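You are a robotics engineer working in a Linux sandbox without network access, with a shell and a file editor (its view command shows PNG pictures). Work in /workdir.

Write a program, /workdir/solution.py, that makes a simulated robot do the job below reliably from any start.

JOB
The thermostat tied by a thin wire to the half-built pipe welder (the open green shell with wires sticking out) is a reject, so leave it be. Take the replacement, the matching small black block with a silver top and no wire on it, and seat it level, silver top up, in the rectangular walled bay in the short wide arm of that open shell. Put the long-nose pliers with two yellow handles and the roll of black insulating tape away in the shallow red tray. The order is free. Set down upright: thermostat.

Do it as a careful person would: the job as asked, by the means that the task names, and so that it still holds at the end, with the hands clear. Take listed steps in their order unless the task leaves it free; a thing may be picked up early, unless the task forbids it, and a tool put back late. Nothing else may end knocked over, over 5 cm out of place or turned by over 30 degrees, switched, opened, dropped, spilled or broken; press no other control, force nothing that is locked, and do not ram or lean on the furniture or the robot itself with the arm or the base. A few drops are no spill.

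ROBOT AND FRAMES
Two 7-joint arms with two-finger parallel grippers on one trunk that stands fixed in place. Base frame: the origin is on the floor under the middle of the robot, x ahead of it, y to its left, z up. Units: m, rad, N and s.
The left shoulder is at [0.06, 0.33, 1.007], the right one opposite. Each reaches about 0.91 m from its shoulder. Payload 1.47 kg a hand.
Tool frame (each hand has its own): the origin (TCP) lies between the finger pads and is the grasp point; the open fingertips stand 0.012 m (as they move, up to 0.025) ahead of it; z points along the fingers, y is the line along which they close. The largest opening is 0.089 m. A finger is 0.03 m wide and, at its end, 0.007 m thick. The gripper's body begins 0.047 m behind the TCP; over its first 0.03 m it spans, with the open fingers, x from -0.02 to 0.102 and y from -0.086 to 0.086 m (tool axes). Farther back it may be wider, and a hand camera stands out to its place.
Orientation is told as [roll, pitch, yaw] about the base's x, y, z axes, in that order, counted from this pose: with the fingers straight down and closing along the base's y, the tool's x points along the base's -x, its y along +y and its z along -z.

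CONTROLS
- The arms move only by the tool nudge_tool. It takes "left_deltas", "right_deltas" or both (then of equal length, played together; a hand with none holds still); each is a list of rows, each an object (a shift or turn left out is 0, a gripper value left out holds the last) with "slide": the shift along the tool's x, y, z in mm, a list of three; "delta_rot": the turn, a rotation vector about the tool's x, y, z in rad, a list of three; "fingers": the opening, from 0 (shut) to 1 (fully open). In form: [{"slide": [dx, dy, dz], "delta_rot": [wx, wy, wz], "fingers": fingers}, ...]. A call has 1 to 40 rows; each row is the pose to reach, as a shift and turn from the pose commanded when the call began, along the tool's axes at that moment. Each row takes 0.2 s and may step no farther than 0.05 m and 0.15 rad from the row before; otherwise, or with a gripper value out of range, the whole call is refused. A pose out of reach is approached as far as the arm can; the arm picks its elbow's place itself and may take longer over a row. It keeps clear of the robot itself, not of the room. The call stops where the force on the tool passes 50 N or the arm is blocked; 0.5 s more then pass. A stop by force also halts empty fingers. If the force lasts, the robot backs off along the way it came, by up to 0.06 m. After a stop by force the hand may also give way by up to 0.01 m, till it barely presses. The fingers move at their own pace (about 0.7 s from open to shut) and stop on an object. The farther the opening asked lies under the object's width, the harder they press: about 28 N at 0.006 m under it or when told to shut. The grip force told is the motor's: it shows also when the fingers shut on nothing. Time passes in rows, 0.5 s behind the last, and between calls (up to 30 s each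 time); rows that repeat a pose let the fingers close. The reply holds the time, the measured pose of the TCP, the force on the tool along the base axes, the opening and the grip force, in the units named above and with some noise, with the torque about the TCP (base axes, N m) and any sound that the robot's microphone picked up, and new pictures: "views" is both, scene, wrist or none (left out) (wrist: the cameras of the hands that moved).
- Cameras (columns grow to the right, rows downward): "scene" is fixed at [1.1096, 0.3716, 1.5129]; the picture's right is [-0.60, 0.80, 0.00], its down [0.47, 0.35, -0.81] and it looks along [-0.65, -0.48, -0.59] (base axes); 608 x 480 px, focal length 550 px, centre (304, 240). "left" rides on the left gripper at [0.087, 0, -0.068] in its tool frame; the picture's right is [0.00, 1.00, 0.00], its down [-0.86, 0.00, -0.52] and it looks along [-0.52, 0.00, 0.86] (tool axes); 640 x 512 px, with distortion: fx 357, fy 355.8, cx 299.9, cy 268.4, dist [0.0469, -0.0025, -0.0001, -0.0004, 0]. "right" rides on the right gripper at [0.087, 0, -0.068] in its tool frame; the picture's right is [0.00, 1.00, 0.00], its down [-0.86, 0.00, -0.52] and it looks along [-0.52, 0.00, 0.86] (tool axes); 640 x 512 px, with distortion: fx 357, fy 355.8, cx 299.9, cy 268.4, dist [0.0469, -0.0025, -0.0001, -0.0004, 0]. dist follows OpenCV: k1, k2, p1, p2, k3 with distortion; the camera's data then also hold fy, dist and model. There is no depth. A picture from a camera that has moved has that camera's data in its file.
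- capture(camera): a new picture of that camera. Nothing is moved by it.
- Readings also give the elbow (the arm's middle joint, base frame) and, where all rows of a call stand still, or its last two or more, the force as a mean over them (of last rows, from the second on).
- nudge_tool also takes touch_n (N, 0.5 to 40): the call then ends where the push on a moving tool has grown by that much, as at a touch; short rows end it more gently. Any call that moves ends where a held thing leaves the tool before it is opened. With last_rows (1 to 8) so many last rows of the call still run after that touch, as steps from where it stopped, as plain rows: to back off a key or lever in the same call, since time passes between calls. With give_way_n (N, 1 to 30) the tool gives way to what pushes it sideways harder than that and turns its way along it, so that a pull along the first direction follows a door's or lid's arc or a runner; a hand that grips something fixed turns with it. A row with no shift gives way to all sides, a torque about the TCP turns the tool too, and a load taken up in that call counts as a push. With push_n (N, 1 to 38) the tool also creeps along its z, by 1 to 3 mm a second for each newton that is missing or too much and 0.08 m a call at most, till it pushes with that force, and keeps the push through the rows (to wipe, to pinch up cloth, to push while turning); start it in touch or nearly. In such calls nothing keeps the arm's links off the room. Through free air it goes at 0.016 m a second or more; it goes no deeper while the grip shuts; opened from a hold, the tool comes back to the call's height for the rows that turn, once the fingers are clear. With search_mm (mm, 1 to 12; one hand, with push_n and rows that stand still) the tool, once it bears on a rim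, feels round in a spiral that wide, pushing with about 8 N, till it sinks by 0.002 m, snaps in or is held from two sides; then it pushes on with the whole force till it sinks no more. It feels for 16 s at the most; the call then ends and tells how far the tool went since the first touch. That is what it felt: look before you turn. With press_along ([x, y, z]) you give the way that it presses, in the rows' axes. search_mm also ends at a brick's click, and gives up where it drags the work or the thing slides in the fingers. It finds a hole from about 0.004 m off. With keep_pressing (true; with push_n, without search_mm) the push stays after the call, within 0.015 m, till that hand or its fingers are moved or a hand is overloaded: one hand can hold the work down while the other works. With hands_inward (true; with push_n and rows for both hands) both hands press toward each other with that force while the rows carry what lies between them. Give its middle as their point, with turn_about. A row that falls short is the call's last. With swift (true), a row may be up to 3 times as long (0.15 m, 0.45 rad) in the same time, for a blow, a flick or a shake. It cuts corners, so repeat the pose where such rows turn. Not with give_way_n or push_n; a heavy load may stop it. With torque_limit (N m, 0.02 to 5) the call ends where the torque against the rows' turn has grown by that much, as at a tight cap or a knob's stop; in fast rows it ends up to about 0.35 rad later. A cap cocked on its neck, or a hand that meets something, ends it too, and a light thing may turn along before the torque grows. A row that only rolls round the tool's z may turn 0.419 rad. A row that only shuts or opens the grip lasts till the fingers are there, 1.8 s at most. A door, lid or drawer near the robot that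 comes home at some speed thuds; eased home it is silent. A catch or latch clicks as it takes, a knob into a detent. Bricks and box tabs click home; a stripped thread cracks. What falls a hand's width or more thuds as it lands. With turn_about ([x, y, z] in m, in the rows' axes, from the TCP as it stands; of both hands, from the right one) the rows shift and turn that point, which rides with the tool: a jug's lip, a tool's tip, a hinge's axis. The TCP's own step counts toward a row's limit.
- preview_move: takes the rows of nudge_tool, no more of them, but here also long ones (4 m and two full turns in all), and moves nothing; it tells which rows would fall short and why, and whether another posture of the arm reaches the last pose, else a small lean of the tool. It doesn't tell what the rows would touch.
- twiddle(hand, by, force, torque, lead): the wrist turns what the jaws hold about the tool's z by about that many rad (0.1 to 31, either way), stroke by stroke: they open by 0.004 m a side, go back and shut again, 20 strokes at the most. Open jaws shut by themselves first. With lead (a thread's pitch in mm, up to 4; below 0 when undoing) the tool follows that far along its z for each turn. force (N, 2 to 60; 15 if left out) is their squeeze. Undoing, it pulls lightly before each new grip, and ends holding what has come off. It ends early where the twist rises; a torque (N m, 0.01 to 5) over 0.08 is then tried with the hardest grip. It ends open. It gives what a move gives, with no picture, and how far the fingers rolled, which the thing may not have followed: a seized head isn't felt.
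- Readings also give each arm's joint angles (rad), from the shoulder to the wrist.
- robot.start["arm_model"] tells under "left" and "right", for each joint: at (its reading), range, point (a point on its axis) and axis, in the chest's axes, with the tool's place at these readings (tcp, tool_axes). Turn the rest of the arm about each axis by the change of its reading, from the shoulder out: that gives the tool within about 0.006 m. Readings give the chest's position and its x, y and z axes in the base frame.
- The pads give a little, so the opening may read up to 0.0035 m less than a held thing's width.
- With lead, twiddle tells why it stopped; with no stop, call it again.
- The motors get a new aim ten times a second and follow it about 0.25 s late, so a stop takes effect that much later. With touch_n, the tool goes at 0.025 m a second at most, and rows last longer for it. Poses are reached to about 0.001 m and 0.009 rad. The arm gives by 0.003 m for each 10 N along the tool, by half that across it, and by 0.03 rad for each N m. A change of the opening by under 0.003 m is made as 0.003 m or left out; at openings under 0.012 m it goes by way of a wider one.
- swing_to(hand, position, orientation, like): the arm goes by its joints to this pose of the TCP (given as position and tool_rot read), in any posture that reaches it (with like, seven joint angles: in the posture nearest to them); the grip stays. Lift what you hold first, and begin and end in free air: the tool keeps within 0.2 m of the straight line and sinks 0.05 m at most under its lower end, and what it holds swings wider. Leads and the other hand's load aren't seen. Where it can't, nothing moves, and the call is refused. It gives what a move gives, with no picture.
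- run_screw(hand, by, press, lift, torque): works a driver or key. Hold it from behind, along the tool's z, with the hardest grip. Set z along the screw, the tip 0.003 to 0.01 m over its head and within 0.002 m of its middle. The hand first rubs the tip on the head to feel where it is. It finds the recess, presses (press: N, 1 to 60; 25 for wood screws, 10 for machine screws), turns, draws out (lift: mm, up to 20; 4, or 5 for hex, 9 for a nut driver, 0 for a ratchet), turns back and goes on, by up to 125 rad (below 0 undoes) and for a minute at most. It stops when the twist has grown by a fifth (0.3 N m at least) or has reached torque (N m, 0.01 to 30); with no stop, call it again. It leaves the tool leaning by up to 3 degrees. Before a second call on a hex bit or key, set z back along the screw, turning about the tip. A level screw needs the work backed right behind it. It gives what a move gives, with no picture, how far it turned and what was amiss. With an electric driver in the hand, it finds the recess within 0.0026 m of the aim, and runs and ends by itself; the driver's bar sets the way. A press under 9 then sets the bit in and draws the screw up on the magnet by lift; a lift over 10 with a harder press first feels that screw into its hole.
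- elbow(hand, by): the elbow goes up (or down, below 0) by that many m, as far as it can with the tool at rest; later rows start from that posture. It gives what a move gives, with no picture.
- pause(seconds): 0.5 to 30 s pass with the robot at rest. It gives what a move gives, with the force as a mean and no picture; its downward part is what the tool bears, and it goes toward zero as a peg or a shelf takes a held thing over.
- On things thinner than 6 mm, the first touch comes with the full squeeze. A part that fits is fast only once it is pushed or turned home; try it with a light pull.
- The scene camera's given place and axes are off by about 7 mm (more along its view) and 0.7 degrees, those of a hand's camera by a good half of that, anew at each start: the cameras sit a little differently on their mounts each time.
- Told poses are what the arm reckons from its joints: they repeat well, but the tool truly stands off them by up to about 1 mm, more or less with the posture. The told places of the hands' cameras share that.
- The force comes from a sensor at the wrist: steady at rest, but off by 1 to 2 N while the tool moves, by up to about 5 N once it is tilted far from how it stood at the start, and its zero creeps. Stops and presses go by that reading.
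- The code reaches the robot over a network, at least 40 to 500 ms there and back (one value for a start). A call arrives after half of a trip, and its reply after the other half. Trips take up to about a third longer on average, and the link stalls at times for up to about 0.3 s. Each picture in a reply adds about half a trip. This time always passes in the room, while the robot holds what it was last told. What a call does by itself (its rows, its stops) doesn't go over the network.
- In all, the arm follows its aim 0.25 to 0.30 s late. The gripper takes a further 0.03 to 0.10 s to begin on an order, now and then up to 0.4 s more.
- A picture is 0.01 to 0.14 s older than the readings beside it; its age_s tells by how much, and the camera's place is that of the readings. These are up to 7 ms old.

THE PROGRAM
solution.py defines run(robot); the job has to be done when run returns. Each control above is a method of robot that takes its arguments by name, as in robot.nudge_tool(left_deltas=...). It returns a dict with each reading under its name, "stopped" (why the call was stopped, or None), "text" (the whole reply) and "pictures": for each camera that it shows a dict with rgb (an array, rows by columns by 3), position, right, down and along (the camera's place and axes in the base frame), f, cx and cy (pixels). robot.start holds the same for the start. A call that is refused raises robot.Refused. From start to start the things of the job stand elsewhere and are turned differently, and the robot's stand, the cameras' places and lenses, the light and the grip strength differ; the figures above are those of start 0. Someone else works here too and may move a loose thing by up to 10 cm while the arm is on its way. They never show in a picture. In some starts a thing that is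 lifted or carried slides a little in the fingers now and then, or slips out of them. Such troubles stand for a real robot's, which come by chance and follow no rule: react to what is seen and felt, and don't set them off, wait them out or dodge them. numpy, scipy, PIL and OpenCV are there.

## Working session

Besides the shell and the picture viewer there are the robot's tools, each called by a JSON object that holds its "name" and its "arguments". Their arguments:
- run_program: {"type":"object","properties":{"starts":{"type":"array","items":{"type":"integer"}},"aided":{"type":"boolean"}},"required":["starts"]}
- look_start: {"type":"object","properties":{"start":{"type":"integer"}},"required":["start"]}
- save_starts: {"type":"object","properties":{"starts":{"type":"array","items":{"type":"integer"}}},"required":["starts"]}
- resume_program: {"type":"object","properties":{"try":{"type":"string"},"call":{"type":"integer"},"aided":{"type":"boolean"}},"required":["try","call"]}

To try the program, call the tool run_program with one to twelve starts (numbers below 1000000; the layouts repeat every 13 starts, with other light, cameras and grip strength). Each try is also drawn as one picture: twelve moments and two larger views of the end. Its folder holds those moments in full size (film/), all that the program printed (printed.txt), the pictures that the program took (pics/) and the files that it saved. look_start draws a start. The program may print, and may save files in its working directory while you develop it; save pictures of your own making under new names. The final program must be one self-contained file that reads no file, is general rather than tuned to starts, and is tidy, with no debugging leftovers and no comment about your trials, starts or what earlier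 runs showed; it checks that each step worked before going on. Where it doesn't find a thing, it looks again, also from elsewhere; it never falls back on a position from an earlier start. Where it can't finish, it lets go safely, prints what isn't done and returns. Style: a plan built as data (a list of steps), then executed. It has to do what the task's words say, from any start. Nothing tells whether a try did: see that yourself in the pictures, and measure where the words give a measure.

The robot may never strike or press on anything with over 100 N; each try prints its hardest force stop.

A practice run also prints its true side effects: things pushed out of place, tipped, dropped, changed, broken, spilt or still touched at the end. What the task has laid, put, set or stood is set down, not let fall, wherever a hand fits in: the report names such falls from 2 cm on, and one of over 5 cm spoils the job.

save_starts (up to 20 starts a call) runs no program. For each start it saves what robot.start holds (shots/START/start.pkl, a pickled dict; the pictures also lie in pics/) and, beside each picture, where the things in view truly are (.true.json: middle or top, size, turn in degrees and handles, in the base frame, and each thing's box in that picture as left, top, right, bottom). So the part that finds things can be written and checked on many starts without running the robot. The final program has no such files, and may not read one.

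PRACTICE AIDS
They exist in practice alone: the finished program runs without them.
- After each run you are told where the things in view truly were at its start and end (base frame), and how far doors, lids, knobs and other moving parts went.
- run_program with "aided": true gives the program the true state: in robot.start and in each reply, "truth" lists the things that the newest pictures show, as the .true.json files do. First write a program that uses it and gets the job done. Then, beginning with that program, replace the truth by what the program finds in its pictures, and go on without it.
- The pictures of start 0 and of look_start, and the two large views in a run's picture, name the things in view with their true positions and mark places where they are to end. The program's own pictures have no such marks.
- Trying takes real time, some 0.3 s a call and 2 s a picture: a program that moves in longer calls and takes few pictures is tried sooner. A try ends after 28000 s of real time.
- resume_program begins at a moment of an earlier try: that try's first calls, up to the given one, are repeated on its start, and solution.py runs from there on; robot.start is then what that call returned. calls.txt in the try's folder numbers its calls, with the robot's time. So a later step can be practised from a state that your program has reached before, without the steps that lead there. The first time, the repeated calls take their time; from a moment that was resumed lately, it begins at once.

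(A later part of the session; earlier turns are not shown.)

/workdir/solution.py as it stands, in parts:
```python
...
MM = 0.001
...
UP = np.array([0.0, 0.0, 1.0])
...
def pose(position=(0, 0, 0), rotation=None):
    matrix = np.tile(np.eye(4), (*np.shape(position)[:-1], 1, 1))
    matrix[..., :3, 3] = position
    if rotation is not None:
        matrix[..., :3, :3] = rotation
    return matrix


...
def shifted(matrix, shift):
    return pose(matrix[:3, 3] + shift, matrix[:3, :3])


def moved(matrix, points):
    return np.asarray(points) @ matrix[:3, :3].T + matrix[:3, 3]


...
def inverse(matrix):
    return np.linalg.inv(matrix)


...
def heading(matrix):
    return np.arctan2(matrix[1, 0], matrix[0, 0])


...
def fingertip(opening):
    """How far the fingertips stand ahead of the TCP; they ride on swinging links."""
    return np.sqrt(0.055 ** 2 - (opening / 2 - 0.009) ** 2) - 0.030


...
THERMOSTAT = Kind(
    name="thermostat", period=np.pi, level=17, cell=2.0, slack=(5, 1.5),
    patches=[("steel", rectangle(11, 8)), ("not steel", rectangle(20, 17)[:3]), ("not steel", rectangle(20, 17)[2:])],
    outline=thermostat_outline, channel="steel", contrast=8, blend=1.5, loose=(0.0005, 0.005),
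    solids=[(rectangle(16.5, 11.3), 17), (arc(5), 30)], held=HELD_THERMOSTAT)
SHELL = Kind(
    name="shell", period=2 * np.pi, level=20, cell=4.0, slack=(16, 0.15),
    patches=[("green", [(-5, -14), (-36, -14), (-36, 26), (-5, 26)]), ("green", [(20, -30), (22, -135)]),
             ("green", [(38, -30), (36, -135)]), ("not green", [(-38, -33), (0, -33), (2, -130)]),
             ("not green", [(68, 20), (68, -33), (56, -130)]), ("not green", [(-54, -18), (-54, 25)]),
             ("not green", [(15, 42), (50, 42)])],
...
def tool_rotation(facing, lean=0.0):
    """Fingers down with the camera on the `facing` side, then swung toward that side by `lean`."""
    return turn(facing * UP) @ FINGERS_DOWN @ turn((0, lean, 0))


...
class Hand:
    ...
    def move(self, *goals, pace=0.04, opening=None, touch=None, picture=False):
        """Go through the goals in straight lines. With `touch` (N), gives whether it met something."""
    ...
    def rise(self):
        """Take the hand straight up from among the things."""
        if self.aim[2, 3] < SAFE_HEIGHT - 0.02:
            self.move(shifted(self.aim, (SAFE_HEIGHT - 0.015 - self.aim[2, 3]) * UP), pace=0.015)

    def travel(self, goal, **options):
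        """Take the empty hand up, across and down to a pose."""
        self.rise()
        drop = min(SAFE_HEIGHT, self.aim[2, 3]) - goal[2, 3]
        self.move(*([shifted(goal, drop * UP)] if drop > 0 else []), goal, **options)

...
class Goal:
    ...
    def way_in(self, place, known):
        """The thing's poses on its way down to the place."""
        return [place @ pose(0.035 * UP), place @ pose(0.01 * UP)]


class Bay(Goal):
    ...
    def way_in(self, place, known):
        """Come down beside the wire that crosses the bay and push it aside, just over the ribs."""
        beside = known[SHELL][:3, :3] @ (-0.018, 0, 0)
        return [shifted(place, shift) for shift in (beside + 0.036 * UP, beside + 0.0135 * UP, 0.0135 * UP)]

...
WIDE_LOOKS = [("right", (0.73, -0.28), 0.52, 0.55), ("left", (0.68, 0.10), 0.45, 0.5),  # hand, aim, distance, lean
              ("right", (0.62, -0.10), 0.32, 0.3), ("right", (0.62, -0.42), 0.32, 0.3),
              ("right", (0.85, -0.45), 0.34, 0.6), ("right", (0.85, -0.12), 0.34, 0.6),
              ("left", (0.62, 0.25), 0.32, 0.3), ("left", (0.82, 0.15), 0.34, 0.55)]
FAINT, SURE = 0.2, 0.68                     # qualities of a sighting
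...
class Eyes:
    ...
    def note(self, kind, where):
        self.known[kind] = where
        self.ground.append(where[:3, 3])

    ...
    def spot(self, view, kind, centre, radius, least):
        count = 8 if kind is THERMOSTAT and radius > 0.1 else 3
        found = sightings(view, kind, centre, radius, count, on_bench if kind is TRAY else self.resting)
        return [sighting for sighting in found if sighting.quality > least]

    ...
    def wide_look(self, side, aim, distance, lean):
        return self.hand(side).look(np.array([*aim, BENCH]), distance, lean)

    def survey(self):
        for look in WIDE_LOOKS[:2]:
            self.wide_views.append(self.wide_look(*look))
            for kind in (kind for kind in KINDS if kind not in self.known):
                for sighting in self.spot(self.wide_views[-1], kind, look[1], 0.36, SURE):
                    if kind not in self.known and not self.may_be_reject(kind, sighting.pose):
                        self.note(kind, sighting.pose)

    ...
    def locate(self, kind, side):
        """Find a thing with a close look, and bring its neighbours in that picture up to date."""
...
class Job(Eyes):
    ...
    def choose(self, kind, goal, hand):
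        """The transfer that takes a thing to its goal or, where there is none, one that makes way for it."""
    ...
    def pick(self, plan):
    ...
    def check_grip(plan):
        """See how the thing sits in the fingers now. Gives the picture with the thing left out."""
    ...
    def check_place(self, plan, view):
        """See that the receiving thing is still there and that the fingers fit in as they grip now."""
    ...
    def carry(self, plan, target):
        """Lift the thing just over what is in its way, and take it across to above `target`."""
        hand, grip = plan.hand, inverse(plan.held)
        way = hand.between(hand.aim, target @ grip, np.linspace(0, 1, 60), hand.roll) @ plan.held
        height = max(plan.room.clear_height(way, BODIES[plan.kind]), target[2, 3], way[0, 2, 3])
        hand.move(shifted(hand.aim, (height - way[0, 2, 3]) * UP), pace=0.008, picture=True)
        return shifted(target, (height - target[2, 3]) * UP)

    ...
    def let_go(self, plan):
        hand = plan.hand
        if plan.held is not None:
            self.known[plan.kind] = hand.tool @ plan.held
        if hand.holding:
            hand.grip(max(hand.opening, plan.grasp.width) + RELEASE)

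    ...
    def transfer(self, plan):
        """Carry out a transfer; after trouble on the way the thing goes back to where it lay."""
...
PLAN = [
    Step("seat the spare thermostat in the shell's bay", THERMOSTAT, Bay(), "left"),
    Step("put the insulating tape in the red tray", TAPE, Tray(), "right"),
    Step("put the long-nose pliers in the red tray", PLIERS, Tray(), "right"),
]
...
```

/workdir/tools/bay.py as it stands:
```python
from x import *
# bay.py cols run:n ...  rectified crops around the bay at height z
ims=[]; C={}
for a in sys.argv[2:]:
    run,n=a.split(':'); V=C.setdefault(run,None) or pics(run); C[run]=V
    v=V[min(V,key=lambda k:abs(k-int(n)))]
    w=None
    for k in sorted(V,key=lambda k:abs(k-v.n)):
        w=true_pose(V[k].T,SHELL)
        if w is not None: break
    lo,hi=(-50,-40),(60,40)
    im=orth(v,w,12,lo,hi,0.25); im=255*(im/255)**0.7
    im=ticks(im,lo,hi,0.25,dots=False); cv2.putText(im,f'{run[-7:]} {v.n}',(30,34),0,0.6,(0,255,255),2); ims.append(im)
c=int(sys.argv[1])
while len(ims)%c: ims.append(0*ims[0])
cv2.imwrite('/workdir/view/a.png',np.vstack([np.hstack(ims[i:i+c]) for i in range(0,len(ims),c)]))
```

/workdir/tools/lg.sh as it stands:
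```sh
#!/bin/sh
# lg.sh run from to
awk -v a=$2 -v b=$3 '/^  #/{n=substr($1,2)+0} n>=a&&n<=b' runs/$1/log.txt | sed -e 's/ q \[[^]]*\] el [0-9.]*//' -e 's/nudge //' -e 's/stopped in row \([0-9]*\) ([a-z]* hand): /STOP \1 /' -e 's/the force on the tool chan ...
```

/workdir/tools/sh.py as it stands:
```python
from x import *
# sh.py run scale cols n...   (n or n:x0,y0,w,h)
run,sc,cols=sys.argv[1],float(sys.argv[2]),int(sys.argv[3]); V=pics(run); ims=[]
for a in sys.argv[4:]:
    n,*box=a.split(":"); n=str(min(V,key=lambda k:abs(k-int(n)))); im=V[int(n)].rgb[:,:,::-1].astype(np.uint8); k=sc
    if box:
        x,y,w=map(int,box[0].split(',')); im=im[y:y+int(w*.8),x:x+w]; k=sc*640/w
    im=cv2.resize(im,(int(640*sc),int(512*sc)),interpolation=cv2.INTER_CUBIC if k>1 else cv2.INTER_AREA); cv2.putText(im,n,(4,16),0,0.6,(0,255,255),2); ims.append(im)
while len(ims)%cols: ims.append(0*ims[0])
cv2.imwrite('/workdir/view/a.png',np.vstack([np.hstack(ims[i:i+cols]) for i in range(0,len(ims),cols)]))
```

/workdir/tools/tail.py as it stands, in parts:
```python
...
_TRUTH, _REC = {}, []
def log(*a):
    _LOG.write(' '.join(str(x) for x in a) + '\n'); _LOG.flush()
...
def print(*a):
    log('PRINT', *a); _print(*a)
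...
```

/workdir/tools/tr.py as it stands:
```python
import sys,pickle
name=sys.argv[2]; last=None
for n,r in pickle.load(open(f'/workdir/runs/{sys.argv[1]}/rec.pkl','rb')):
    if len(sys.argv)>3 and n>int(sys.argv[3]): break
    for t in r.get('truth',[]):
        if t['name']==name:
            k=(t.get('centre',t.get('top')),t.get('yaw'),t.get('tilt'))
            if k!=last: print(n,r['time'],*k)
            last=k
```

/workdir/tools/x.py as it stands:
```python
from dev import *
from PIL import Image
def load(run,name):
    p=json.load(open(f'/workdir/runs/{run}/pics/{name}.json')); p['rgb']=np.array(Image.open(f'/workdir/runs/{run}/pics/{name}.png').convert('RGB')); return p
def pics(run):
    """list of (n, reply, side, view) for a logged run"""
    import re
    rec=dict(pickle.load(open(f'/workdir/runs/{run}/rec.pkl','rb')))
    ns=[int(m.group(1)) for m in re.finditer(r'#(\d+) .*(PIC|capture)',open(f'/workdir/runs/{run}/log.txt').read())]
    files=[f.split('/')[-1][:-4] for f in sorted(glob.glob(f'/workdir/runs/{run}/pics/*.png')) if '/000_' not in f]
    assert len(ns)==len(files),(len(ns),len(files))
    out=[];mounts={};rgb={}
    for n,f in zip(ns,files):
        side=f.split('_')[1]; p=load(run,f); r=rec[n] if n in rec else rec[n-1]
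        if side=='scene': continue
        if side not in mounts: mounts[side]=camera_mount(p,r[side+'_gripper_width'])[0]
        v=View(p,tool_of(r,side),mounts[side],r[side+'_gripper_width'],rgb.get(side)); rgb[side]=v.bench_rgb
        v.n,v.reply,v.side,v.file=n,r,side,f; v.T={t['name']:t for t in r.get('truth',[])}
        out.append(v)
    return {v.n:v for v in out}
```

```bash
cd /workdir && cat > tools/wire.py <<'E'
import sys,pickle,numpy as np
np.set_printoptions(precision=0,suppress=True,linewidth=200)
for run in sys.argv[1:]:
    last=None; b=None; print(run)
    for n,r in pickle.load(open(f'/workdir/runs/{run}/rec.pkl','rb')):
        T={t['name']:t for t in r.get('truth',[])}
        b=T.get('thermostat bay of the half-built welder',b)
        t=T.get('cord brown core')
        if t and b:
            a=np.radians(b['yaw']+90); R=np.array([[np.cos(a),-np.sin(a),0],[np.sin(a),np.cos(a),0],[0,0,1]])
            k=(np.array([t['centre']]+t['corners'])-[*b['top'][:2],0.8])@R*1000
            th=T.get('spare thermostat')
            if last is None or np.abs(k-last).max()>1.5: print(n,*k[[0,1,2,3,4]],t['top_z'],th and ((np.array(th['centre'])-[*b['top'][:2],0.8])@R*1000,th['tilt'])); last=k
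E
python tools/wire.py 015_start24 015_start28 015_start30 015_start33 015_start38 | cut -c1-200; tail -22 runs/015_start38/log.txt | grep -E "LOCATED|aslant|spot thermostat r=0.03" | cut -c1-200;  grep -E "LOCATED thermostat" runs/015_start38/log.txt | tail -2
```

```text
015_start24
4 [ 21. -30.  22.] [ 52. -82.  13.] [17. 24. 23.] [-1. -3. 16.] [ 52. -82.  13.] 0.83 (array([ -60., -212.,   15.]), 0)
13 [ 34. -30.  23.] [ 54. -81.  17.] [17. 24. 23.] [17. 24. 23.] [ 53. -82.  13.] 0.834 (array([ 0., -2., 32.]), 0)
14 [ 34. -32.  20.] [ 65. -85.  14.] [17. 24. 23.] [17. 24. 23.] [ 65. -85.  14.] 0.83 (array([ 1., -1., 21.]), 0)
15 [ 34. -32.  21.] [ 65. -85.  14.] [17. 24. 23.] [17. 24. 23.] [ 63. -84.  17.] 0.831 (array([-0., -1., 17.]), 0)
16 [ 32. -34.  20.] [ 65. -85.  14.] [17. 24. 23.] [17. 24. 23.] [ 63. -85.  17.] 0.829 (array([-0., -1., 17.]), 0)
015_start28
4 [ 21. -30.  22.] [ 52. -82.  13.] [17. 24. 23.] [-1. -3. 16.] [ 52. -82.  13.] 0.83 (array([ -52., -170.,   15.]), 0)
17 [ 32. -31.  22.] [ 58. -83.  13.] [17. 24. 23.] [17. 24. 23.] [ 58. -83.  13.] 0.833 (array([ 0., -2., 31.]), 0)
18 [ 34. -32.  20.] [ 66. -85.  14.] [17. 24. 23.] [17. 24. 23.] [ 66. -85.  14.] 0.829 (array([ 0., -2., 21.]), 0)
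19 [ 32. -33.  20.] [ 66. -85.  14.] [17. 24. 23.] [17. 24. 23.] [ 66. -85.  14.] 0.829 (array([-2., -3., 17.]), 0)
015_start30
4 [ 21. -30.  22.] [ 52. -82.  13.] [17. 24. 23.] [-1. -2. 16.] [ 52. -82.  13.] 0.83 (array([ -46., -246.,   15.]), 0)
13 [ 34. -29.  22.] [ 54. -79.  20.] [17. 24. 23.] [17. 24. 23.] [ 53. -82.  13.] 0.833 (array([ 1.,  1., 31.]), 0)
14 [ 33. -32.  21.] [ 63. -85.  14.] [17. 24. 23.] [17. 24. 23.] [ 63. -85.  14.] 0.831 (array([ 1.,  1., 22.]), 0)
15 [ 32. -34.  21.] [ 62. -84.  14.] [17. 24. 23.] [17. 24. 23.] [ 57. -83.  20.] 0.832 (array([ 0.,  1., 17.]), 0)
015_start33
4 [ 21. -30.  22.] [ 52. -82.  13.] [17. 24. 23.] [-1. -3. 16.] [ 52. -82.  13.] 0.83 (array([ -18., -234.,   15.]), 0)
17 [ 34. -30.  22.] [ 54. -81.  16.] [17. 24. 23.] [17. 24. 23.] [ 53. -82.  12.] 0.833 (array([ 1.,  1., 31.]), 0)
18 [ 31. -33.  21.] [ 61. -85.  14.] [17. 24. 23.] [17. 24. 23.] [ 57. -83.  20.] 0.831 (array([ 0.,  1., 21.]), 1)
19 [ 32. -34.  21.] [ 61. -85.  14.] [17. 24. 23.] [17. 24. 23.] [ 57. -83.  20.] 0.832 (array([-1.,  1., 17.]), 0)
20 [ 31. -33.  21.] [ 63. -85.  14.] [17. 24. 23.] [17. 24. 23.] [ 60. -84.  17.] 0.831 (array([-1.,  1., 17.]), 0)
015_start38
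4 [ 28. -28.  23.] [ 66. -75.  14.] [17. 24. 23.] [ 2. -4. 16.] [ 66. -75.  14.] 0.831 (array([ -96., -298.,   15.]), 0)
28 [ 33. -29.  22.] [ 66. -77.  13.] [17. 24. 23.] [17. 24. 23.] [ 66. -77.  13.] 0.832 (array([ 1., -1., 32.]), 0)
29 [ 27. -27.  18.] [ 59. -76.  14.] [16. 24. 23.] [15. 22. 15.] [ 58. -75.  17.] 0.83 (array([-2., -2., 20.]), 0)
31 [ 27. -27.  18.] [ 59. -76.  14.] [16. 24. 23.] [14. 20. 12.] [ 58. -75.  17.] 0.83 (array([-3.,  2., 20.]), 6)
34 [ 27. -27.  18.] [ 59. -76.  14.] [16. 24. 23.] [11. 13.  8.] [ 58. -75.  17.] 0.83 (array([-2.,  3., 20.]), 6)
41 [ 27. -27.  18.] [ 59. -76.  14.] [17. 23. 23.] [13. 17.  9.] [ 58. -75.  17.] 0.83 (array([-2.,  3., 20.]), 5)
42 [ 27. -26.  16.] [ 61. -76.  14.] [17. 23. 23.] [ 9. 14.  8.] [ 61. -76.  14.] 0.827 (array([-2.,  2., 65.]), 5)
45 [ 25. -28.  17.] [ 57. -78.  14.] [16. 23. 23.] [13. 18.  9.] [ 55. -77.  17.] 0.829 (array([-1.,  0., 20.]), 0)
46 [ 27. -27.  18.] [ 57. -78.  14.] [16. 23. 23.] [14. 20. 12.] [ 55. -77.  17.] 0.829 (array([-3.,  1., 19.]), 7)
49 [ 26. -27.  17.] [ 58. -77.  14.] [16. 23. 23.] [13. 18.  9.] [ 56. -76.  17.] 0.829 (array([-2.,  1., 20.]), 1)
50 [ 27. -28.  18.] [ 58. -77.  14.] [16. 23. 23.] [14. 20. 12.] [ 56. -76.  17.] 0.83 (array([-3.,  2., 19.]), 7)
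56 [ 26. -26.  18.] [ 58. -77.  14.] [16. 24. 23.] [13. 18.  9.] [ 56. -76.  17.] 0.829 (array([-2.,  3., 19.]), 7)
58 [ 25. -26.  16.] [ 59. -77.  14.] [16. 23. 23.] [ 8. 15.  8.] [ 59. -77.  14.] 0.827 (array([-2.,  3., 66.]), 7)
61 [ 26. -24.  16.] [ 58. -76.  14.] [15. 24. 23.] [12. 19.  9.] [ 58. -76.  14.] 0.827 (array([-0.,  2., 21.]), 1)
66 [ 26. -24.  16.] [ 58. -76.  14.] [15. 24. 23.] [ 9. 17.  7.] [ 58. -76.  14.] 0.827 (array([-4.,  2., 20.]), 15)
74 [ 25. -25.  16.] [ 59. -77.  14.] [16. 23. 23.] [ 7. 16.  8.] [ 59. -77.  14.] 0.826 (array([-3.,  2., 61.]), 14)
77 [ 26. -26.  16.] [ 57. -77.  14.] [16. 23. 23.] [12. 18.  9.] [ 57. -77.  14.] 0.828 (array([ 0.,  0., 22.]), 2)
78 [ 25. -25.  16.] [ 57. -77.  14.] [16. 23. 23.] [10. 16.  7.] [ 57. -77.  14.] 0.827 (array([-3.,  2., 20.]), 14)
89 [ 25. -23.  16.] [ 59. -73.  14.] [16. 23. 23.] [ 8. 17.  7.] [ 59. -73.  14.] 0.827 (array([-4.,  2., 20.]), 13)
90 [ 24. -24.  16.] [ 57. -74.  14.] [16. 23. 23.] [ 8. 17.  7.] [ 57. -74.  14.] 0.826 (array([-4.,  2., 20.]), 13)
136 [ 24. -22.  16.] [ 58. -73.  14.] [17. 24. 23.] [ 4. 14.  7.] [ 58. -73.  14.] 0.826 (array([ 3.,  7., 63.]), 11)
141 [ 25. -22.  16.] [ 58. -73.  14.] [17. 24. 23.] [ 8. 17.  8.] [ 58. -73.  14.] 0.826 (array([ 0.,  3., 21.]), 23)
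    aslant tape support 1.00 at [ 829.1 -237.6  811.8   13.8   -0.7] 0.8s TRUE [0.829, -0.24, 0.822] yaw -9.0 tilt 13 [0.805, 0.839]
LOCATED tape [ 829.1 -237.6  811.8   13.8   -0.7] TRUE [0.829, -0.24, 0.822] yaw -9.0 tilt 13 [0.805, 0.839]
LOCATED tray [ 834.9 -195.9  800.7    1.4   20.4] TRUE [0.835, -0.196, 0.816] yaw 20.0 tilt 1 [0.8, 0.832]
    aslant pliers support 0.92 at [ 857.3 -207.3  805.     1.6  -35.1] 1.3s TRUE [0.841, -0.186, 0.81] yaw 145.0 tilt 1 [0.858, -0.207, 0.805]
LOCATED pliers [ 857.3 -207.2  802.3    1.5  -35.1] TRUE [0.841, -0.186, 0.81] yaw 145.0 tilt 1 [0.858, -0.207, 0.805]
LOCATED thermostat [627.8 228.9 804.5   9.9 109.2] TRUE [0.627, 0.228, 0.82] yaw 109.0 tilt 13 [0.802, 0.837]
LOCATED thermostat [626.5 223.7 802.6   4.7 111.1] TRUE [0.626, 0.224, 0.821] yaw 110.0 tilt 23 [0.802, 0.839]
```

```bash
cd /workdir && python tools/tr.py 015_start38 'lamp lead' | sort -k3 | awk '{k=$3$4$5; if(!(k in s)){s[k]=1; print}}' | sort -n | head -40; tools/lg.sh 015_start38 134 175 150 | grep -E "^  #"
```

```text
  #134 361.7 l n=6 [0.6268, 0.223, 0.8359] w 0.0285 0.1 F [0.0, 0.6, 1.1] touch  
  #135 362.8 l n=1 [0.6269, 0.2229, 0.8362] w 0.0232 27.6 F [0.6, 0.2, 0.8]   
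  #136 364.9 l n=7 [0.6268, 0.223, 0.8798] w 0.0232 27.8 F [0.2, 0.0, -0.5]  PIC 
  #137 366.2 l n=3 [0.6142, 0.2199, 0.8796] w 0.0232 27.9 F [0.3, -0.1, -0.4]  PIC 
  #138 367.6 l n=2 [0.6143, 0.22, 0.8796] w 0.0232 27.8 F [0.3, 0.0, -0.4]  PIC 
  #139 368.9 l n=3 [0.6276, 0.2224, 0.8804] w 0.0232 28.1 F [0.4, -0.1, -0.2]   
  #140 371.5 l n=10 [0.6278, 0.2222, 0.853] w 0.0227 27.4 F [0.3, -0.1, -0.2] touch  STOP 10 touch
  #141 372.6 l n=1 [0.627, 0.2215, 0.8533] w 0.0269 0.1 F [0.4, 0.1, 0.0]    heard: thud, thud, thud, thud
  #142 373.8 l n=3 [0.6264, 0.2223, 0.8858] w 0.0269 0.0 F [0.4, 0.0, -0.2]    heard: thud, thud, thud, thud
  #143 376.5 l n=10 [0.5713, 0.2383, 0.9257] w 0.0355 0.1 F [0.4, -0.2, -0.1]  PIC  heard: thud, thud, thud, thud
  #144 381.4 l n=2 [0.5688, 0.2391, 0.9054] w 0.0355 0.1 F [0.2, 0.0, -0.2]  PIC 
  #145 383.0 l n=3 [0.5571, 0.1792, 0.9051] w 0.0355 0.1 F [-0.1, 0.0, -0.2]  PIC 
  #146 387.0 l n=5 [0.568, 0.2392, 1.0496] w 0.0355 0.0 F [0.3, -0.3, -0.1]  PIC 
  #147 390.9 l n=6 [0.6792, 0.2741, 0.9054] w 0.0355 0.2 F [0.2, 0.0, -0.1]  PIC 
  #148 392.9 l n=5 [0.6577, 0.4009, 0.9059] w 0.0355 0.1 F [0.1, -0.1, -0.3]  PIC  heard: thud
  #149 394.5 l n=3 [0.6508, 0.4598, 0.9063] w 0.0355 0.0 F [0.2, 0.0, -0.2]  PIC  heard: thud
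  #150 400.0 l n=12 [0.5545, 0.146, 1.1399] w 0.0355 0.0 F [0.5, 0.2, -0.4]  PIC  heard: thud, thud, thud, thud
  #151 405.3 l n=10 [0.7514, 0.0478, 0.9057] w 0.0355 0.1 F [0.1, -0.5, 0.0]  PIC 
  #152 407.4 l n=3 [0.7733, 0.1032, 0.9048] w 0.0355 0.0 F [0.3, -0.1, -0.2]  PIC 
  #153 410.2 l n=2 [0.7443, 0.1013, 0.9062] w 0.0355 0.0 F [0.3, 0.0, -0.2]  PIC 
  #154 412.2 l n=3 [0.7249, 0.044, 0.9056] w 0.0355 0.1 F [0.5, -0.1, -0.1]  PIC 
  #155 416.7 l n=9 [0.5578, 0.2597, 1.0297] w 0.0355 0.0 F [0.1, -0.5, -0.3]  PIC 
  #156 421.0 l n=7 [0.6486, 0.4389, 0.9057] w 0.0355 0.1 F [0.2, -0.2, -0.1]  PIC 
  #157 422.5 l n=3 [0.6376, 0.4975, 0.9056] w 0.0355 0.1 F [0.3, -0.2, 0.1]  PIC 
  #158 427.5 l n=10 [0.7008, 0.1778, 1.0256] w 0.0355 0.0 F [0.5, -0.2, 0.0]  PIC 
  #159 432.4 l n=11 [0.3999, 0.4504, 1.0802] w 0.0355 0.1 F [0.3, -0.2, 0.0]   
  #160 434.6 r n=8 [0.5632, -0.2915, 1.201] w 0.036 0.1 F [-0.1, 0.0, -0.4]  PIC 
  #161 439.2 r n=7 [0.3998, -0.4495, 1.0802] w 0.036 0.0 F [-0.3, -0.4, 0.2]   
  #162 443.9 l n=19 [0.7494, -0.1432, 0.9376] w 0.0355 0.1 F [0.0, -0.4, 0.1]  PIC 
  #163 446.2 l n=3 [0.7834, -0.0935, 0.9366] w 0.0355 0.1 F [0.3, -0.4, 0.0]  PIC 
  #164 452.3 l n=18 [0.4005, 0.45, 1.0809] w 0.0355 0.1 F [0.4, -0.3, 0.0]   
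  #165 454.4 r n=7 [0.4889, -0.3187, 0.9054] w 0.036 0.0 F [-0.1, 0.0, 0.0]  PIC 
  #166 456.5 r n=3 [0.4874, -0.2585, 0.9053] w 0.036 0.2 F [0.0, -0.4, -0.1]  PIC 
  #167 460.0 r n=5 [0.5285, -0.4013, 0.9055] w 0.036 0.0 F [-0.6, 0.4, 0.0]  PIC 
  #168 463.8 r n=9 [0.5615, -0.1234, 1.0299] w 0.036 0.1 F [-0.3, 0.2, -0.3]  PIC 
  #169 469.2 r n=10 [0.4011, -0.4501, 1.0802] w 0.036 0.1 F [-0.5, 0.1, -0.2]   
  #170 474.1 l n=21 [0.6824, -0.1942, 0.8764] w 0.0355 0.0 F [0.4, -0.3, -0.1]  PIC 
  #171 476.2 l n=3 [0.6433, -0.2397, 0.8769] w 0.0355 0.0 F [0.3, -0.4, -0.2]  PIC 
  #172 478.7 l n=1 [0.6444, -0.2392, 0.8846] w 0.0355 0.1 F [0.2, -0.2, -0.3]   
  #173 483.9 l n=19 [0.4, 0.4488, 1.0806] w 0.0355 0.0 F [0.3, -0.3, -0.2]   
  #174 487.2 r n=9 [0.5254, -0.2566, 0.9054] w 0.036 0.1 F [-0.2, -0.1, -0.1]  PIC 
  #175 489.1 r n=3 [0.5357, -0.316, 0.906] w 0.036 0.1 F [-0.4, 0.4, 0.0]  PIC 
```

```bash
cd /workdir/tools && python sh.py 015_start38 1.0 2 4 150; grep -c thud ../runs/0*/log.txt | grep -v ":0"; grep -n thud ../runs/015_start38/log.txt | cut -c1-40 | tr '\n' ' '
```

```text
../runs/008_start3/log.txt:16
../runs/009_start3/log.txt:10
../runs/010_start13/log.txt:2
../runs/010_start14/log.txt:1
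../runs/010_start16/log.txt:1
../runs/010_start20/log.txt:1
../runs/010_start24/log.txt:1
../runs/010_start25/log.txt:1
../runs/011_start24/log.txt:2
../runs/011_start26/log.txt:2
../runs/011_start27/log.txt:2
../runs/011_start28/log.txt:2
../runs/011_start29/log.txt:2
../runs/011_start30/log.txt:2
../runs/012_start13/log.txt:1
../runs/012_start20/log.txt:2
../runs/012_start24/log.txt:2
../runs/012_start27/log.txt:5
../runs/012_start28/log.txt:13
../runs/012_start30/log.txt:19
../runs/014_start27/log.txt:6
../runs/014_start28/log.txt:6
../runs/014_start30/log.txt:6
../runs/015_start24/log.txt:1
../runs/015_start27/log.txt:1
../runs/015_start28/log.txt:1
../runs/015_start30/log.txt:1
../runs/015_start33/log.txt:2
../runs/015_start38/log.txt:8
227:  #118 317.0 nudge r n=1 [0.6565, -0 273:  #140 371.5 nudge l n=10 [0.6278, 0 275:  #141 372.6 nudge l n=1 [0.627, 0.2 277:  #142 373.8 nudge l n=3 [0.6264, 0. 278:  #143 376.5 nudge l n=10 [0.5713, 0 292:  #148 392.9 nudge l n=5 [0.6577, 0. 294:  #149 394.5 nudge l n=3 [0.6508, 0. 296:  #150 400.0 nudge l n=12 [0.5545, 0 
```

View /workdir/view/a.png

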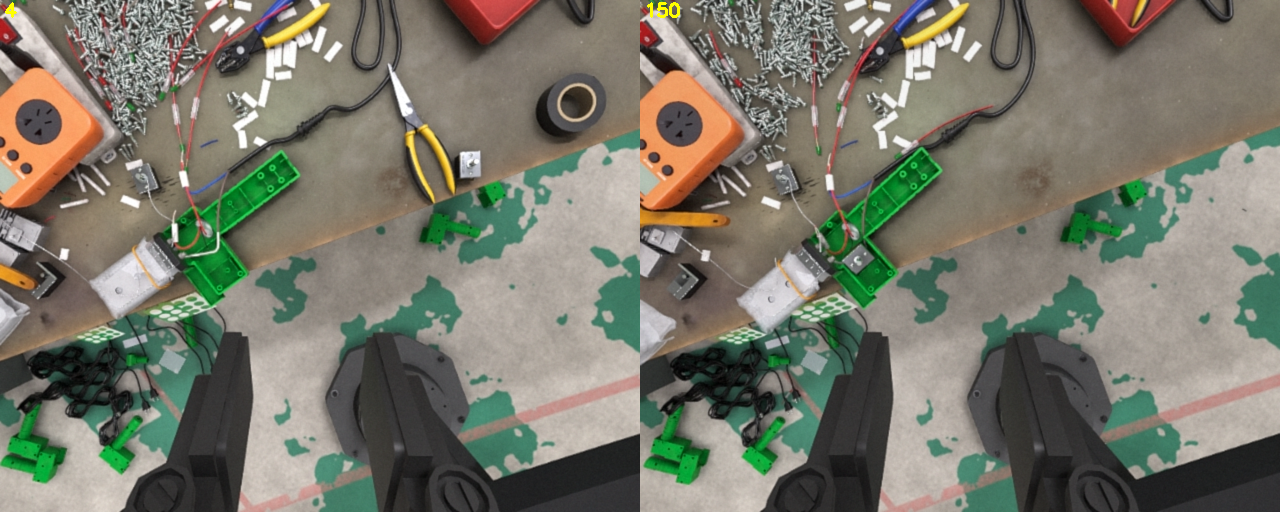

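```bash
cd /workdir/tools && for s in 24 28 30 27 33; do grep -B3 -m1 "aslant thermostat" ../runs/015_start$s/log.txt | grep "^  #" | cut -c1-8 | tr '\n' ' '; done; python bay.py 3 015_start24:20 015_start28:24 015_start30:20 015_start27:20 015_start33:24 015_start38:35
```

```text
  #21 75   #22 77   #25 10   #26 10   #21 78   #22 79   #21 81   #22 83   #25 10   #26 10 
```

View /workdir/view/a.png

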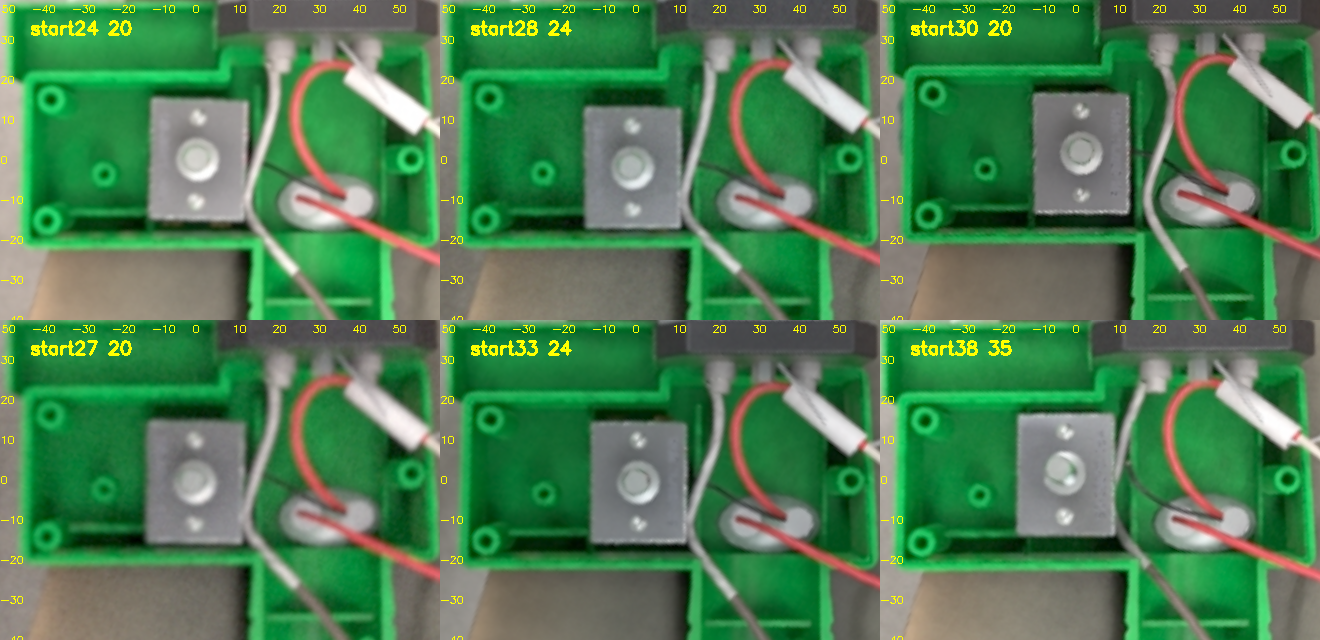

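```bash
cd /workdir && cat > tools/exp4.py <<'E'

def _run(robot):
    job = Job(robot); job.survey()
    step = PLAN[0]
    while True:
        job.locate(SHELL, 'left'); job.locate(THERMOSTAT, 'left')
        plan = job.choose(THERMOSTAT, step.goal, job.hands['left'])
        try:
            if not plan.goal.kind:
                job.transfer(plan); continue
            job.pick(plan); break
        except Trouble as t: log('RES', t)
    hand = plan.hand
    over = job.carry(plan, plan.goal.way_in(plan.place, job.known)[0])
    job.check_grip(plan)
    hand.move(over @ inverse(plan.held), pace=0.02, picture=True)
    place = job.check_place(plan, job.check_grip(plan))
    R = job.known[SHELL][:3, :3]
    log('RES start', _REC[-1][0])
    for x, z in ((-18, 13.5), (-12, 13.5), (-6, 13.5), (0, 13.5), (0, 10), (0, 7), (0, 4), (0, 2)):
        hand.move(shifted(place, R @ (x * MM, 0, z * MM)) @ inverse(plan.held), pace=0.003, touch=6, picture=True)
    job.let_go(plan); hand.move(hand.aim, picture=True)
    hand.rise()
E
cat src/*.py tools/tail.py tools/exp4.py > solution.py
```

```text
(no output)
```

{"name": "run_program", "arguments": {"starts": [38,3], "aided": true}}

```text
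start 38: the program ran to its end; ended at 114 s after 38 calls; force stops 0; side effects: none; picture: runs/016_start38/film.png
truly, at the start (base frame, m): spare thermostat middle [0.627, -0.084, 0.815], turned 163.0 degrees; thermostat bay of the half-built welder top [0.632, 0.229, 0.802], turned -73.0 degrees; long-nose pliers middle [0.684, -0.035, 0.805], turned -176.0 degrees; thermostat tray middle [0.835, -0.197, 0.821], turned 20.0 degrees; insulating tape middle [0.651, -0.21, 0.809], turned 38.0 degrees; long-nose pliers moving arm middle [0.658, -0.058, 0.805], turned to 0.0 degrees (shut 0.0, open -14.0); cord brown core middle [0.667, 0.21, 0.823]; short red lamp lead middle [0.665, 0.247, 0.826]; half-built pipe welder middle [0.639, 0.222, 0.82], turned -73.0 degrees; short lead sleeve middle [0.669, 0.255, 0.829], turned -23.0 degrees; rubber band middle [0.641, 0.295, 0.822]
truly, at the end (base frame, m): spare thermostat middle [0.631, 0.228, 0.817], turned 107.0 degrees; thermostat bay of the half-built welder top [0.632, 0.229, 0.802], turned -73.0 degrees; long-nose pliers middle [0.692, -0.025, 0.807], turned -173.0 degrees; thermostat tray middle [0.835, -0.197, 0.821], turned 20.0 degrees; insulating tape middle [0.651, -0.21, 0.809], turned 38.0 degrees; short red lamp lead middle [0.663, 0.248, 0.825]; short lead sleeve middle [0.665, 0.257, 0.827], turned -23.0 degrees; half-built pipe welder middle [0.639, 0.222, 0.82], turned -73.0 degrees; black lamp link middle [0.655, 0.232, 0.81]; cord brown core middle [0.673, 0.207, 0.818]; rubber band middle [0.641, 0.295, 0.822]; long red lamp lead middle [0.704, 0.224, 0.825]; thermostat capillary middle [0.703, 0.264, 0.823]; splice sleeve middle [0.721, 0.224, 0.826], turned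 -6.0 degrees; cord blue core middle [0.717, 0.207, 0.822]; bubble wrap middle [0.638, 0.322, 0.82], its own corners [[0.642, 0.369, 0.817], [0.662, 0.295, 0.827], [0.68, 0.283, 0.826], [0.65, 0.365, 0.809]], 44% lying open
truly, parts that move: long-nose pliers moving arm turns from 0 (shut) to -14 (open) degrees: 0 at the start, 0 to 0 on the way, 0 at the end

start 3: the program ran to its end; ended at 73 s after 23 calls; force stops 0; side effects: none; picture: runs/016_start3/film.png
truly, at the start (base frame, m): spare thermostat middle [0.609, -0.002, 0.815], turned 71.0 degrees; thermostat bay of the half-built welder top [0.582, 0.229, 0.802], turned -73.0 degrees; long-nose pliers middle [0.642, -0.078, 0.805], turned -178.0 degrees; thermostat tray middle [0.768, -0.172, 0.817], turned -91.0 degrees; insulating tape middle [0.629, -0.291, 0.809], turned 126.0 degrees; long-nose pliers moving arm middle [0.615, -0.1, 0.805], turned to 0.0 degrees (shut 0.0, open -14.0); cord brown core middle [0.611, 0.207, 0.822]; finished welder flex middle [0.705, -0.346, 0.805]; short red lamp lead middle [0.615, 0.247, 0.826]; short lead sleeve middle [0.619, 0.255, 0.829], turned -23.0 degrees; half-built pipe welder middle [0.589, 0.222, 0.82], turned -73.0 degrees; rubber band middle [0.591, 0.295, 0.822]; long red lamp lead middle [0.652, 0.216, 0.825]; cord blue core middle [0.659, 0.197, 0.823]; bubble wrap middle [0.588, 0.322, 0.82], its own corners [[0.592, 0.369, 0.817], [0.612, 0.295, 0.827], [0.63, 0.283, 0.826], [0.6, 0.365, 0.809]], 44% lying open; splice sleeve middle [0.668, 0.213, 0.827], turned -23.0 degrees
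truly, at the end (base frame, m): spare thermostat middle [0.581, 0.229, 0.817], turned 106.0 degrees; thermostat bay of the half-built welder top [0.582, 0.229, 0.802], turned -73.0 degrees; long-nose pliers middle [0.642, -0.078, 0.805], turned -178.0 degrees; thermostat tray middle [0.768, -0.172, 0.817], turned -91.0 degrees; insulating tape middle [0.629, -0.291, 0.809], turned 126.0 degrees; short red lamp lead middle [0.614, 0.247, 0.826]; short lead sleeve middle [0.619, 0.255, 0.829], turned -22.0 degrees; black lamp link middle [0.605, 0.231, 0.812]; half-built pipe welder middle [0.589, 0.222, 0.82], turned -73.0 degrees; cord brown core middle [0.622, 0.206, 0.82]; rubber band middle [0.591, 0.295, 0.822]; long red lamp lead middle [0.654, 0.22, 0.824]; thermostat capillary middle [0.653, 0.263, 0.823]; splice sleeve middle [0.67, 0.217, 0.825], turned -10.0 degrees; cord blue core middle [0.665, 0.199, 0.822]; bubble wrap middle [0.588, 0.322, 0.82], its own corners [[0.592, 0.369, 0.817], [0.612, 0.295, 0.827], [0.63, 0.283, 0.826], [0.6, 0.365, 0.809]], 44% lying open
truly, parts that move: long-nose pliers moving arm turns from 0 (shut) to -14 (open) degrees: 0 at the start, 0 to 0 on the way, 0 at the end
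```

```bash
cd /workdir/tools && grep RES ../runs/016_start*/log.txt; python sh.py 016_start38 0.5 4 $(for n in 29 30 31 32 33 34 35 37; do echo $n:200,190,300; done); cp ../view/a.png ../view/b.png;  python sh.py 016_start3 0.5 4 $(for n in 14 15 16 17 18 19 20 22; do echo $n:200,190,300; done); python -c "
import cv2,numpy as np
a=np.vstack([cv2.imread('/workdir/view/b.png'),cv2.imread('/workdir/view/a.png')]); cv2.imwrite('/workdir/view/a.png',(255*(a/255)**0.7).astype('uint8'))"
```

```text
../runs/016_start3/log.txt:RES start 12
../runs/016_start38/log.txt:RES start 27
```

View /workdir/view/a.png

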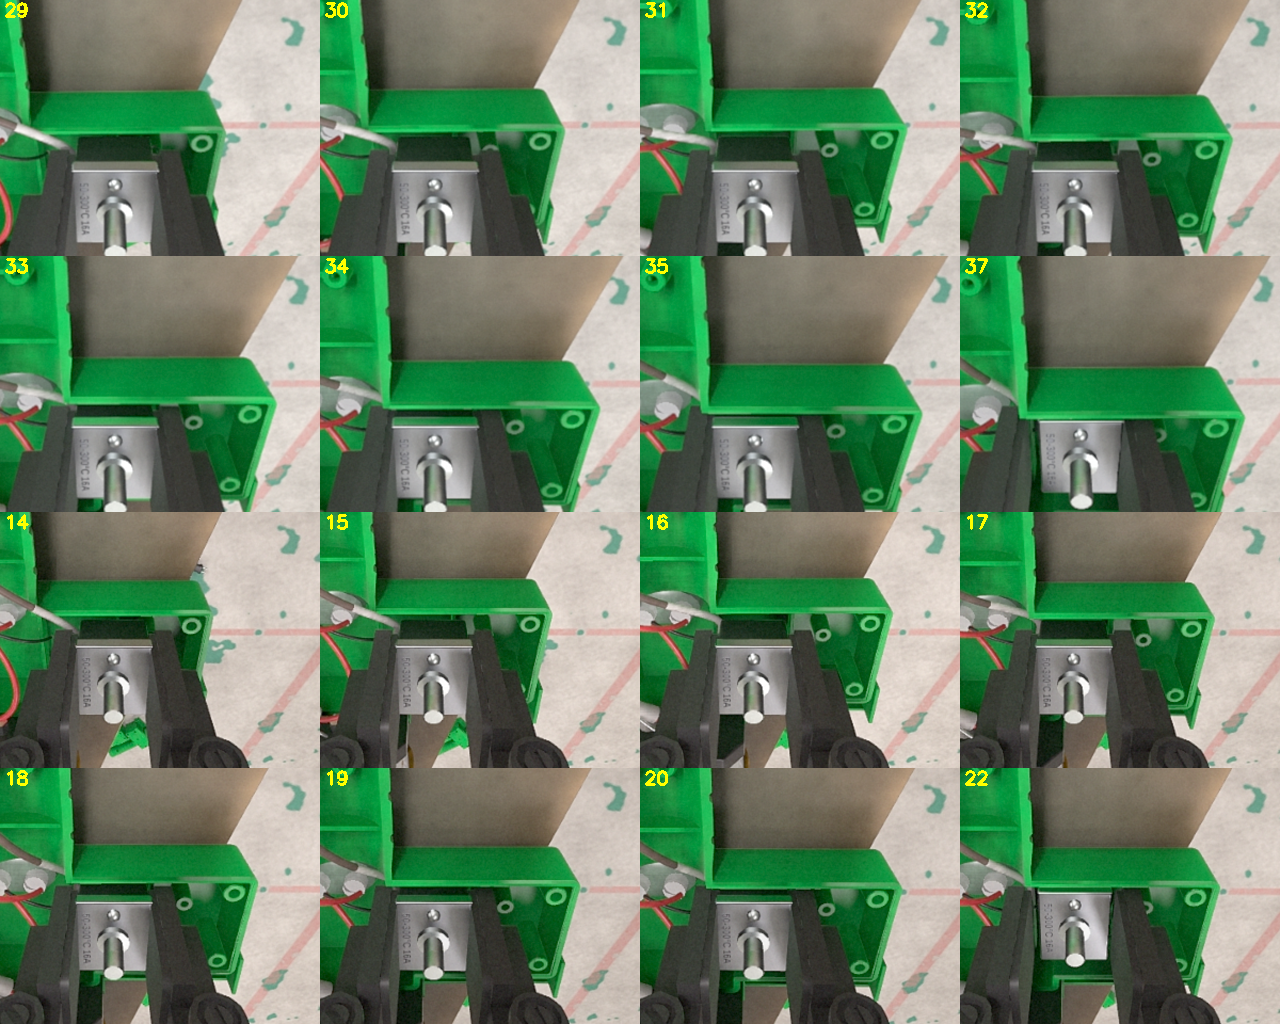

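```bash
cd /workdir && cat > tools/exp5.py <<'E'

def _run(robot):
    job = Job(robot)
    hand = job.hand('left')
    v = job.wide_look(*WIDE_LOOKS[1]); job.close_views.append(v)
    job.note(SHELL, job.spot(v, SHELL, WIDE_LOOKS[1][1], 0.36, SURE)[0].pose)
    job.locate(SHELL, 'left')
    for path in ([(10, 12)], [(10, 12), (16, 18)], [(10, 12), (22, 22)], [(10, 12), (26, 24)]):
        S = job.known[SHELL]
        def at(x, z): return pose(moved(S, (x * MM, 0, z * MM + fingertip(0.002))), tool_rotation(heading(S) - np.pi / 2))
        hand.travel(at(-12, 40), opening=0.0)
        hand.move(at(-12, 12), *[at(*p) for p in path], pace=0.004, touch=6, picture=True)
        hand.move(shifted(hand.aim, 0.02 * UP), pace=0.004)
        job.locate(SHELL, 'left')
        log('RES look', _REC[-1][0])
E
cat src/*.py tools/tail.py tools/exp5.py > solution.py
```

```text
(no output)
```

{"name": "run_program", "arguments": {"starts": [38,3], "aided": true}}

```text
start 38: the program ran to its end; ended at 85 s after 23 calls; force stops 0; side effects: none; picture: runs/017_start38/film.png
truly, at the start (base frame, m): spare thermostat middle [0.627, -0.084, 0.815], turned 163.0 degrees; thermostat bay of the half-built welder top [0.632, 0.229, 0.802], turned -73.0 degrees; long-nose pliers middle [0.684, -0.035, 0.805], turned -176.0 degrees; thermostat tray middle [0.835, -0.197, 0.821], turned 20.0 degrees; insulating tape middle [0.651, -0.21, 0.809], turned 38.0 degrees; long-nose pliers moving arm middle [0.658, -0.058, 0.805], turned to 0.0 degrees (shut 0.0, open -14.0); cord brown core middle [0.667, 0.21, 0.823]; short red lamp lead middle [0.665, 0.247, 0.826]; half-built pipe welder middle [0.639, 0.222, 0.82], turned -73.0 degrees; short lead sleeve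 middle [0.669, 0.255, 0.829], turned -23.0 degrees; rubber band middle [0.641, 0.295, 0.822]
truly, at the end (base frame, m): spare thermostat middle [0.627, -0.085, 0.815], turned 166.0 degrees; thermostat bay of the half-built welder top [0.632, 0.229, 0.802], turned -73.0 degrees; long-nose pliers middle [0.696, -0.022, 0.807], turned -177.0 degrees; thermostat tray middle [0.835, -0.197, 0.821], turned 20.0 degrees; insulating tape middle [0.651, -0.21, 0.809], turned 38.0 degrees; half-built pipe welder middle [0.639, 0.222, 0.82], turned -73.0 degrees; rubber band middle [0.641, 0.295, 0.822]; black lamp link middle [0.655, 0.231, 0.813]; short lead sleeve middle [0.672, 0.26, 0.827], turned -33.0 degrees; short red lamp lead middle [0.675, 0.247, 0.824]; cord brown core middle [0.674, 0.209, 0.824]; bubble wrap middle [0.638, 0.322, 0.82], its own corners [[0.642, 0.369, 0.817], [0.662, 0.295, 0.827], [0.68, 0.283, 0.826], [0.65, 0.365, 0.809]], 44% lying open; long red lamp lead middle [0.704, 0.223, 0.825]; thermostat capillary middle [0.703, 0.268, 0.821]; splice sleeve middle [0.72, 0.222, 0.825], turned -9.0 degrees; cord blue core middle [0.716, 0.205, 0.821]
truly, parts that move: long-nose pliers moving arm turns from 0 (shut) to -14 (open) degrees: 0 at the start, 0 to 0 on the way, 0 at the end

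start 3: the program ran to its end; ended at 85 s after 23 calls; force stops 0; side effects: none; picture: runs/017_start3/film.png
truly, at the start (base frame, m): spare thermostat middle [0.609, -0.002, 0.815], turned 71.0 degrees; thermostat bay of the half-built welder top [0.582, 0.229, 0.802], turned -73.0 degrees; long-nose pliers middle [0.642, -0.078, 0.805], turned -178.0 degrees; thermostat tray middle [0.768, -0.172, 0.817], turned -91.0 degrees; insulating tape middle [0.629, -0.291, 0.809], turned 126.0 degrees; long-nose pliers moving arm middle [0.615, -0.1, 0.805], turned to 0.0 degrees (shut 0.0, open -14.0); cord brown core middle [0.611, 0.207, 0.822]; finished welder flex middle [0.705, -0.346, 0.805]; short red lamp lead middle [0.615, 0.247, 0.826]; short lead sleeve middle [0.619, 0.255, 0.829], turned -23.0 degrees; half-built pipe welder middle [0.589, 0.222, 0.82], turned -73.0 degrees; rubber band middle [0.591, 0.295, 0.822]; long red lamp lead middle [0.652, 0.216, 0.825]; cord blue core middle [0.659, 0.197, 0.823]; bubble wrap middle [0.588, 0.322, 0.82], its own corners [[0.592, 0.369, 0.817], [0.612, 0.295, 0.827], [0.63, 0.283, 0.826], [0.6, 0.365, 0.809]], 44% lying open; splice sleeve middle [0.668, 0.213, 0.827], turned -23.0 degrees
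truly, at the end (base frame, m): spare thermostat middle [0.609, -0.002, 0.815], turned 71.0 degrees; thermostat bay of the half-built welder top [0.582, 0.229, 0.802], turned -73.0 degrees; long-nose pliers middle [0.642, -0.078, 0.805], turned -178.0 degrees; thermostat tray middle [0.768, -0.172, 0.817], turned -91.0 degrees; insulating tape middle [0.629, -0.291, 0.809], turned 126.0 degrees; half-built pipe welder middle [0.589, 0.222, 0.82], turned -73.0 degrees; rubber band middle [0.591, 0.295, 0.822]; black lamp link middle [0.604, 0.231, 0.813]; short red lamp lead middle [0.625, 0.247, 0.824]; short lead sleeve middle [0.626, 0.257, 0.825], turned -24.0 degrees; bubble wrap middle [0.588, 0.322, 0.82], its own corners [[0.592, 0.369, 0.817], [0.612, 0.295, 0.827], [0.63, 0.283, 0.826], [0.6, 0.365, 0.809]], 44% lying open; cord brown core middle [0.633, 0.216, 0.826]; long red lamp lead middle [0.654, 0.219, 0.822]; thermostat capillary middle [0.653, 0.268, 0.821]; cord blue core middle [0.663, 0.2, 0.818]; splice sleeve middle [0.67, 0.216, 0.821], turned -16.0 degrees
truly, parts that move: long-nose pliers moving arm turns from 0 (shut) to -14 (open) degrees: 0 at the start, 0 to 0 on the way, 0 at the end
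```

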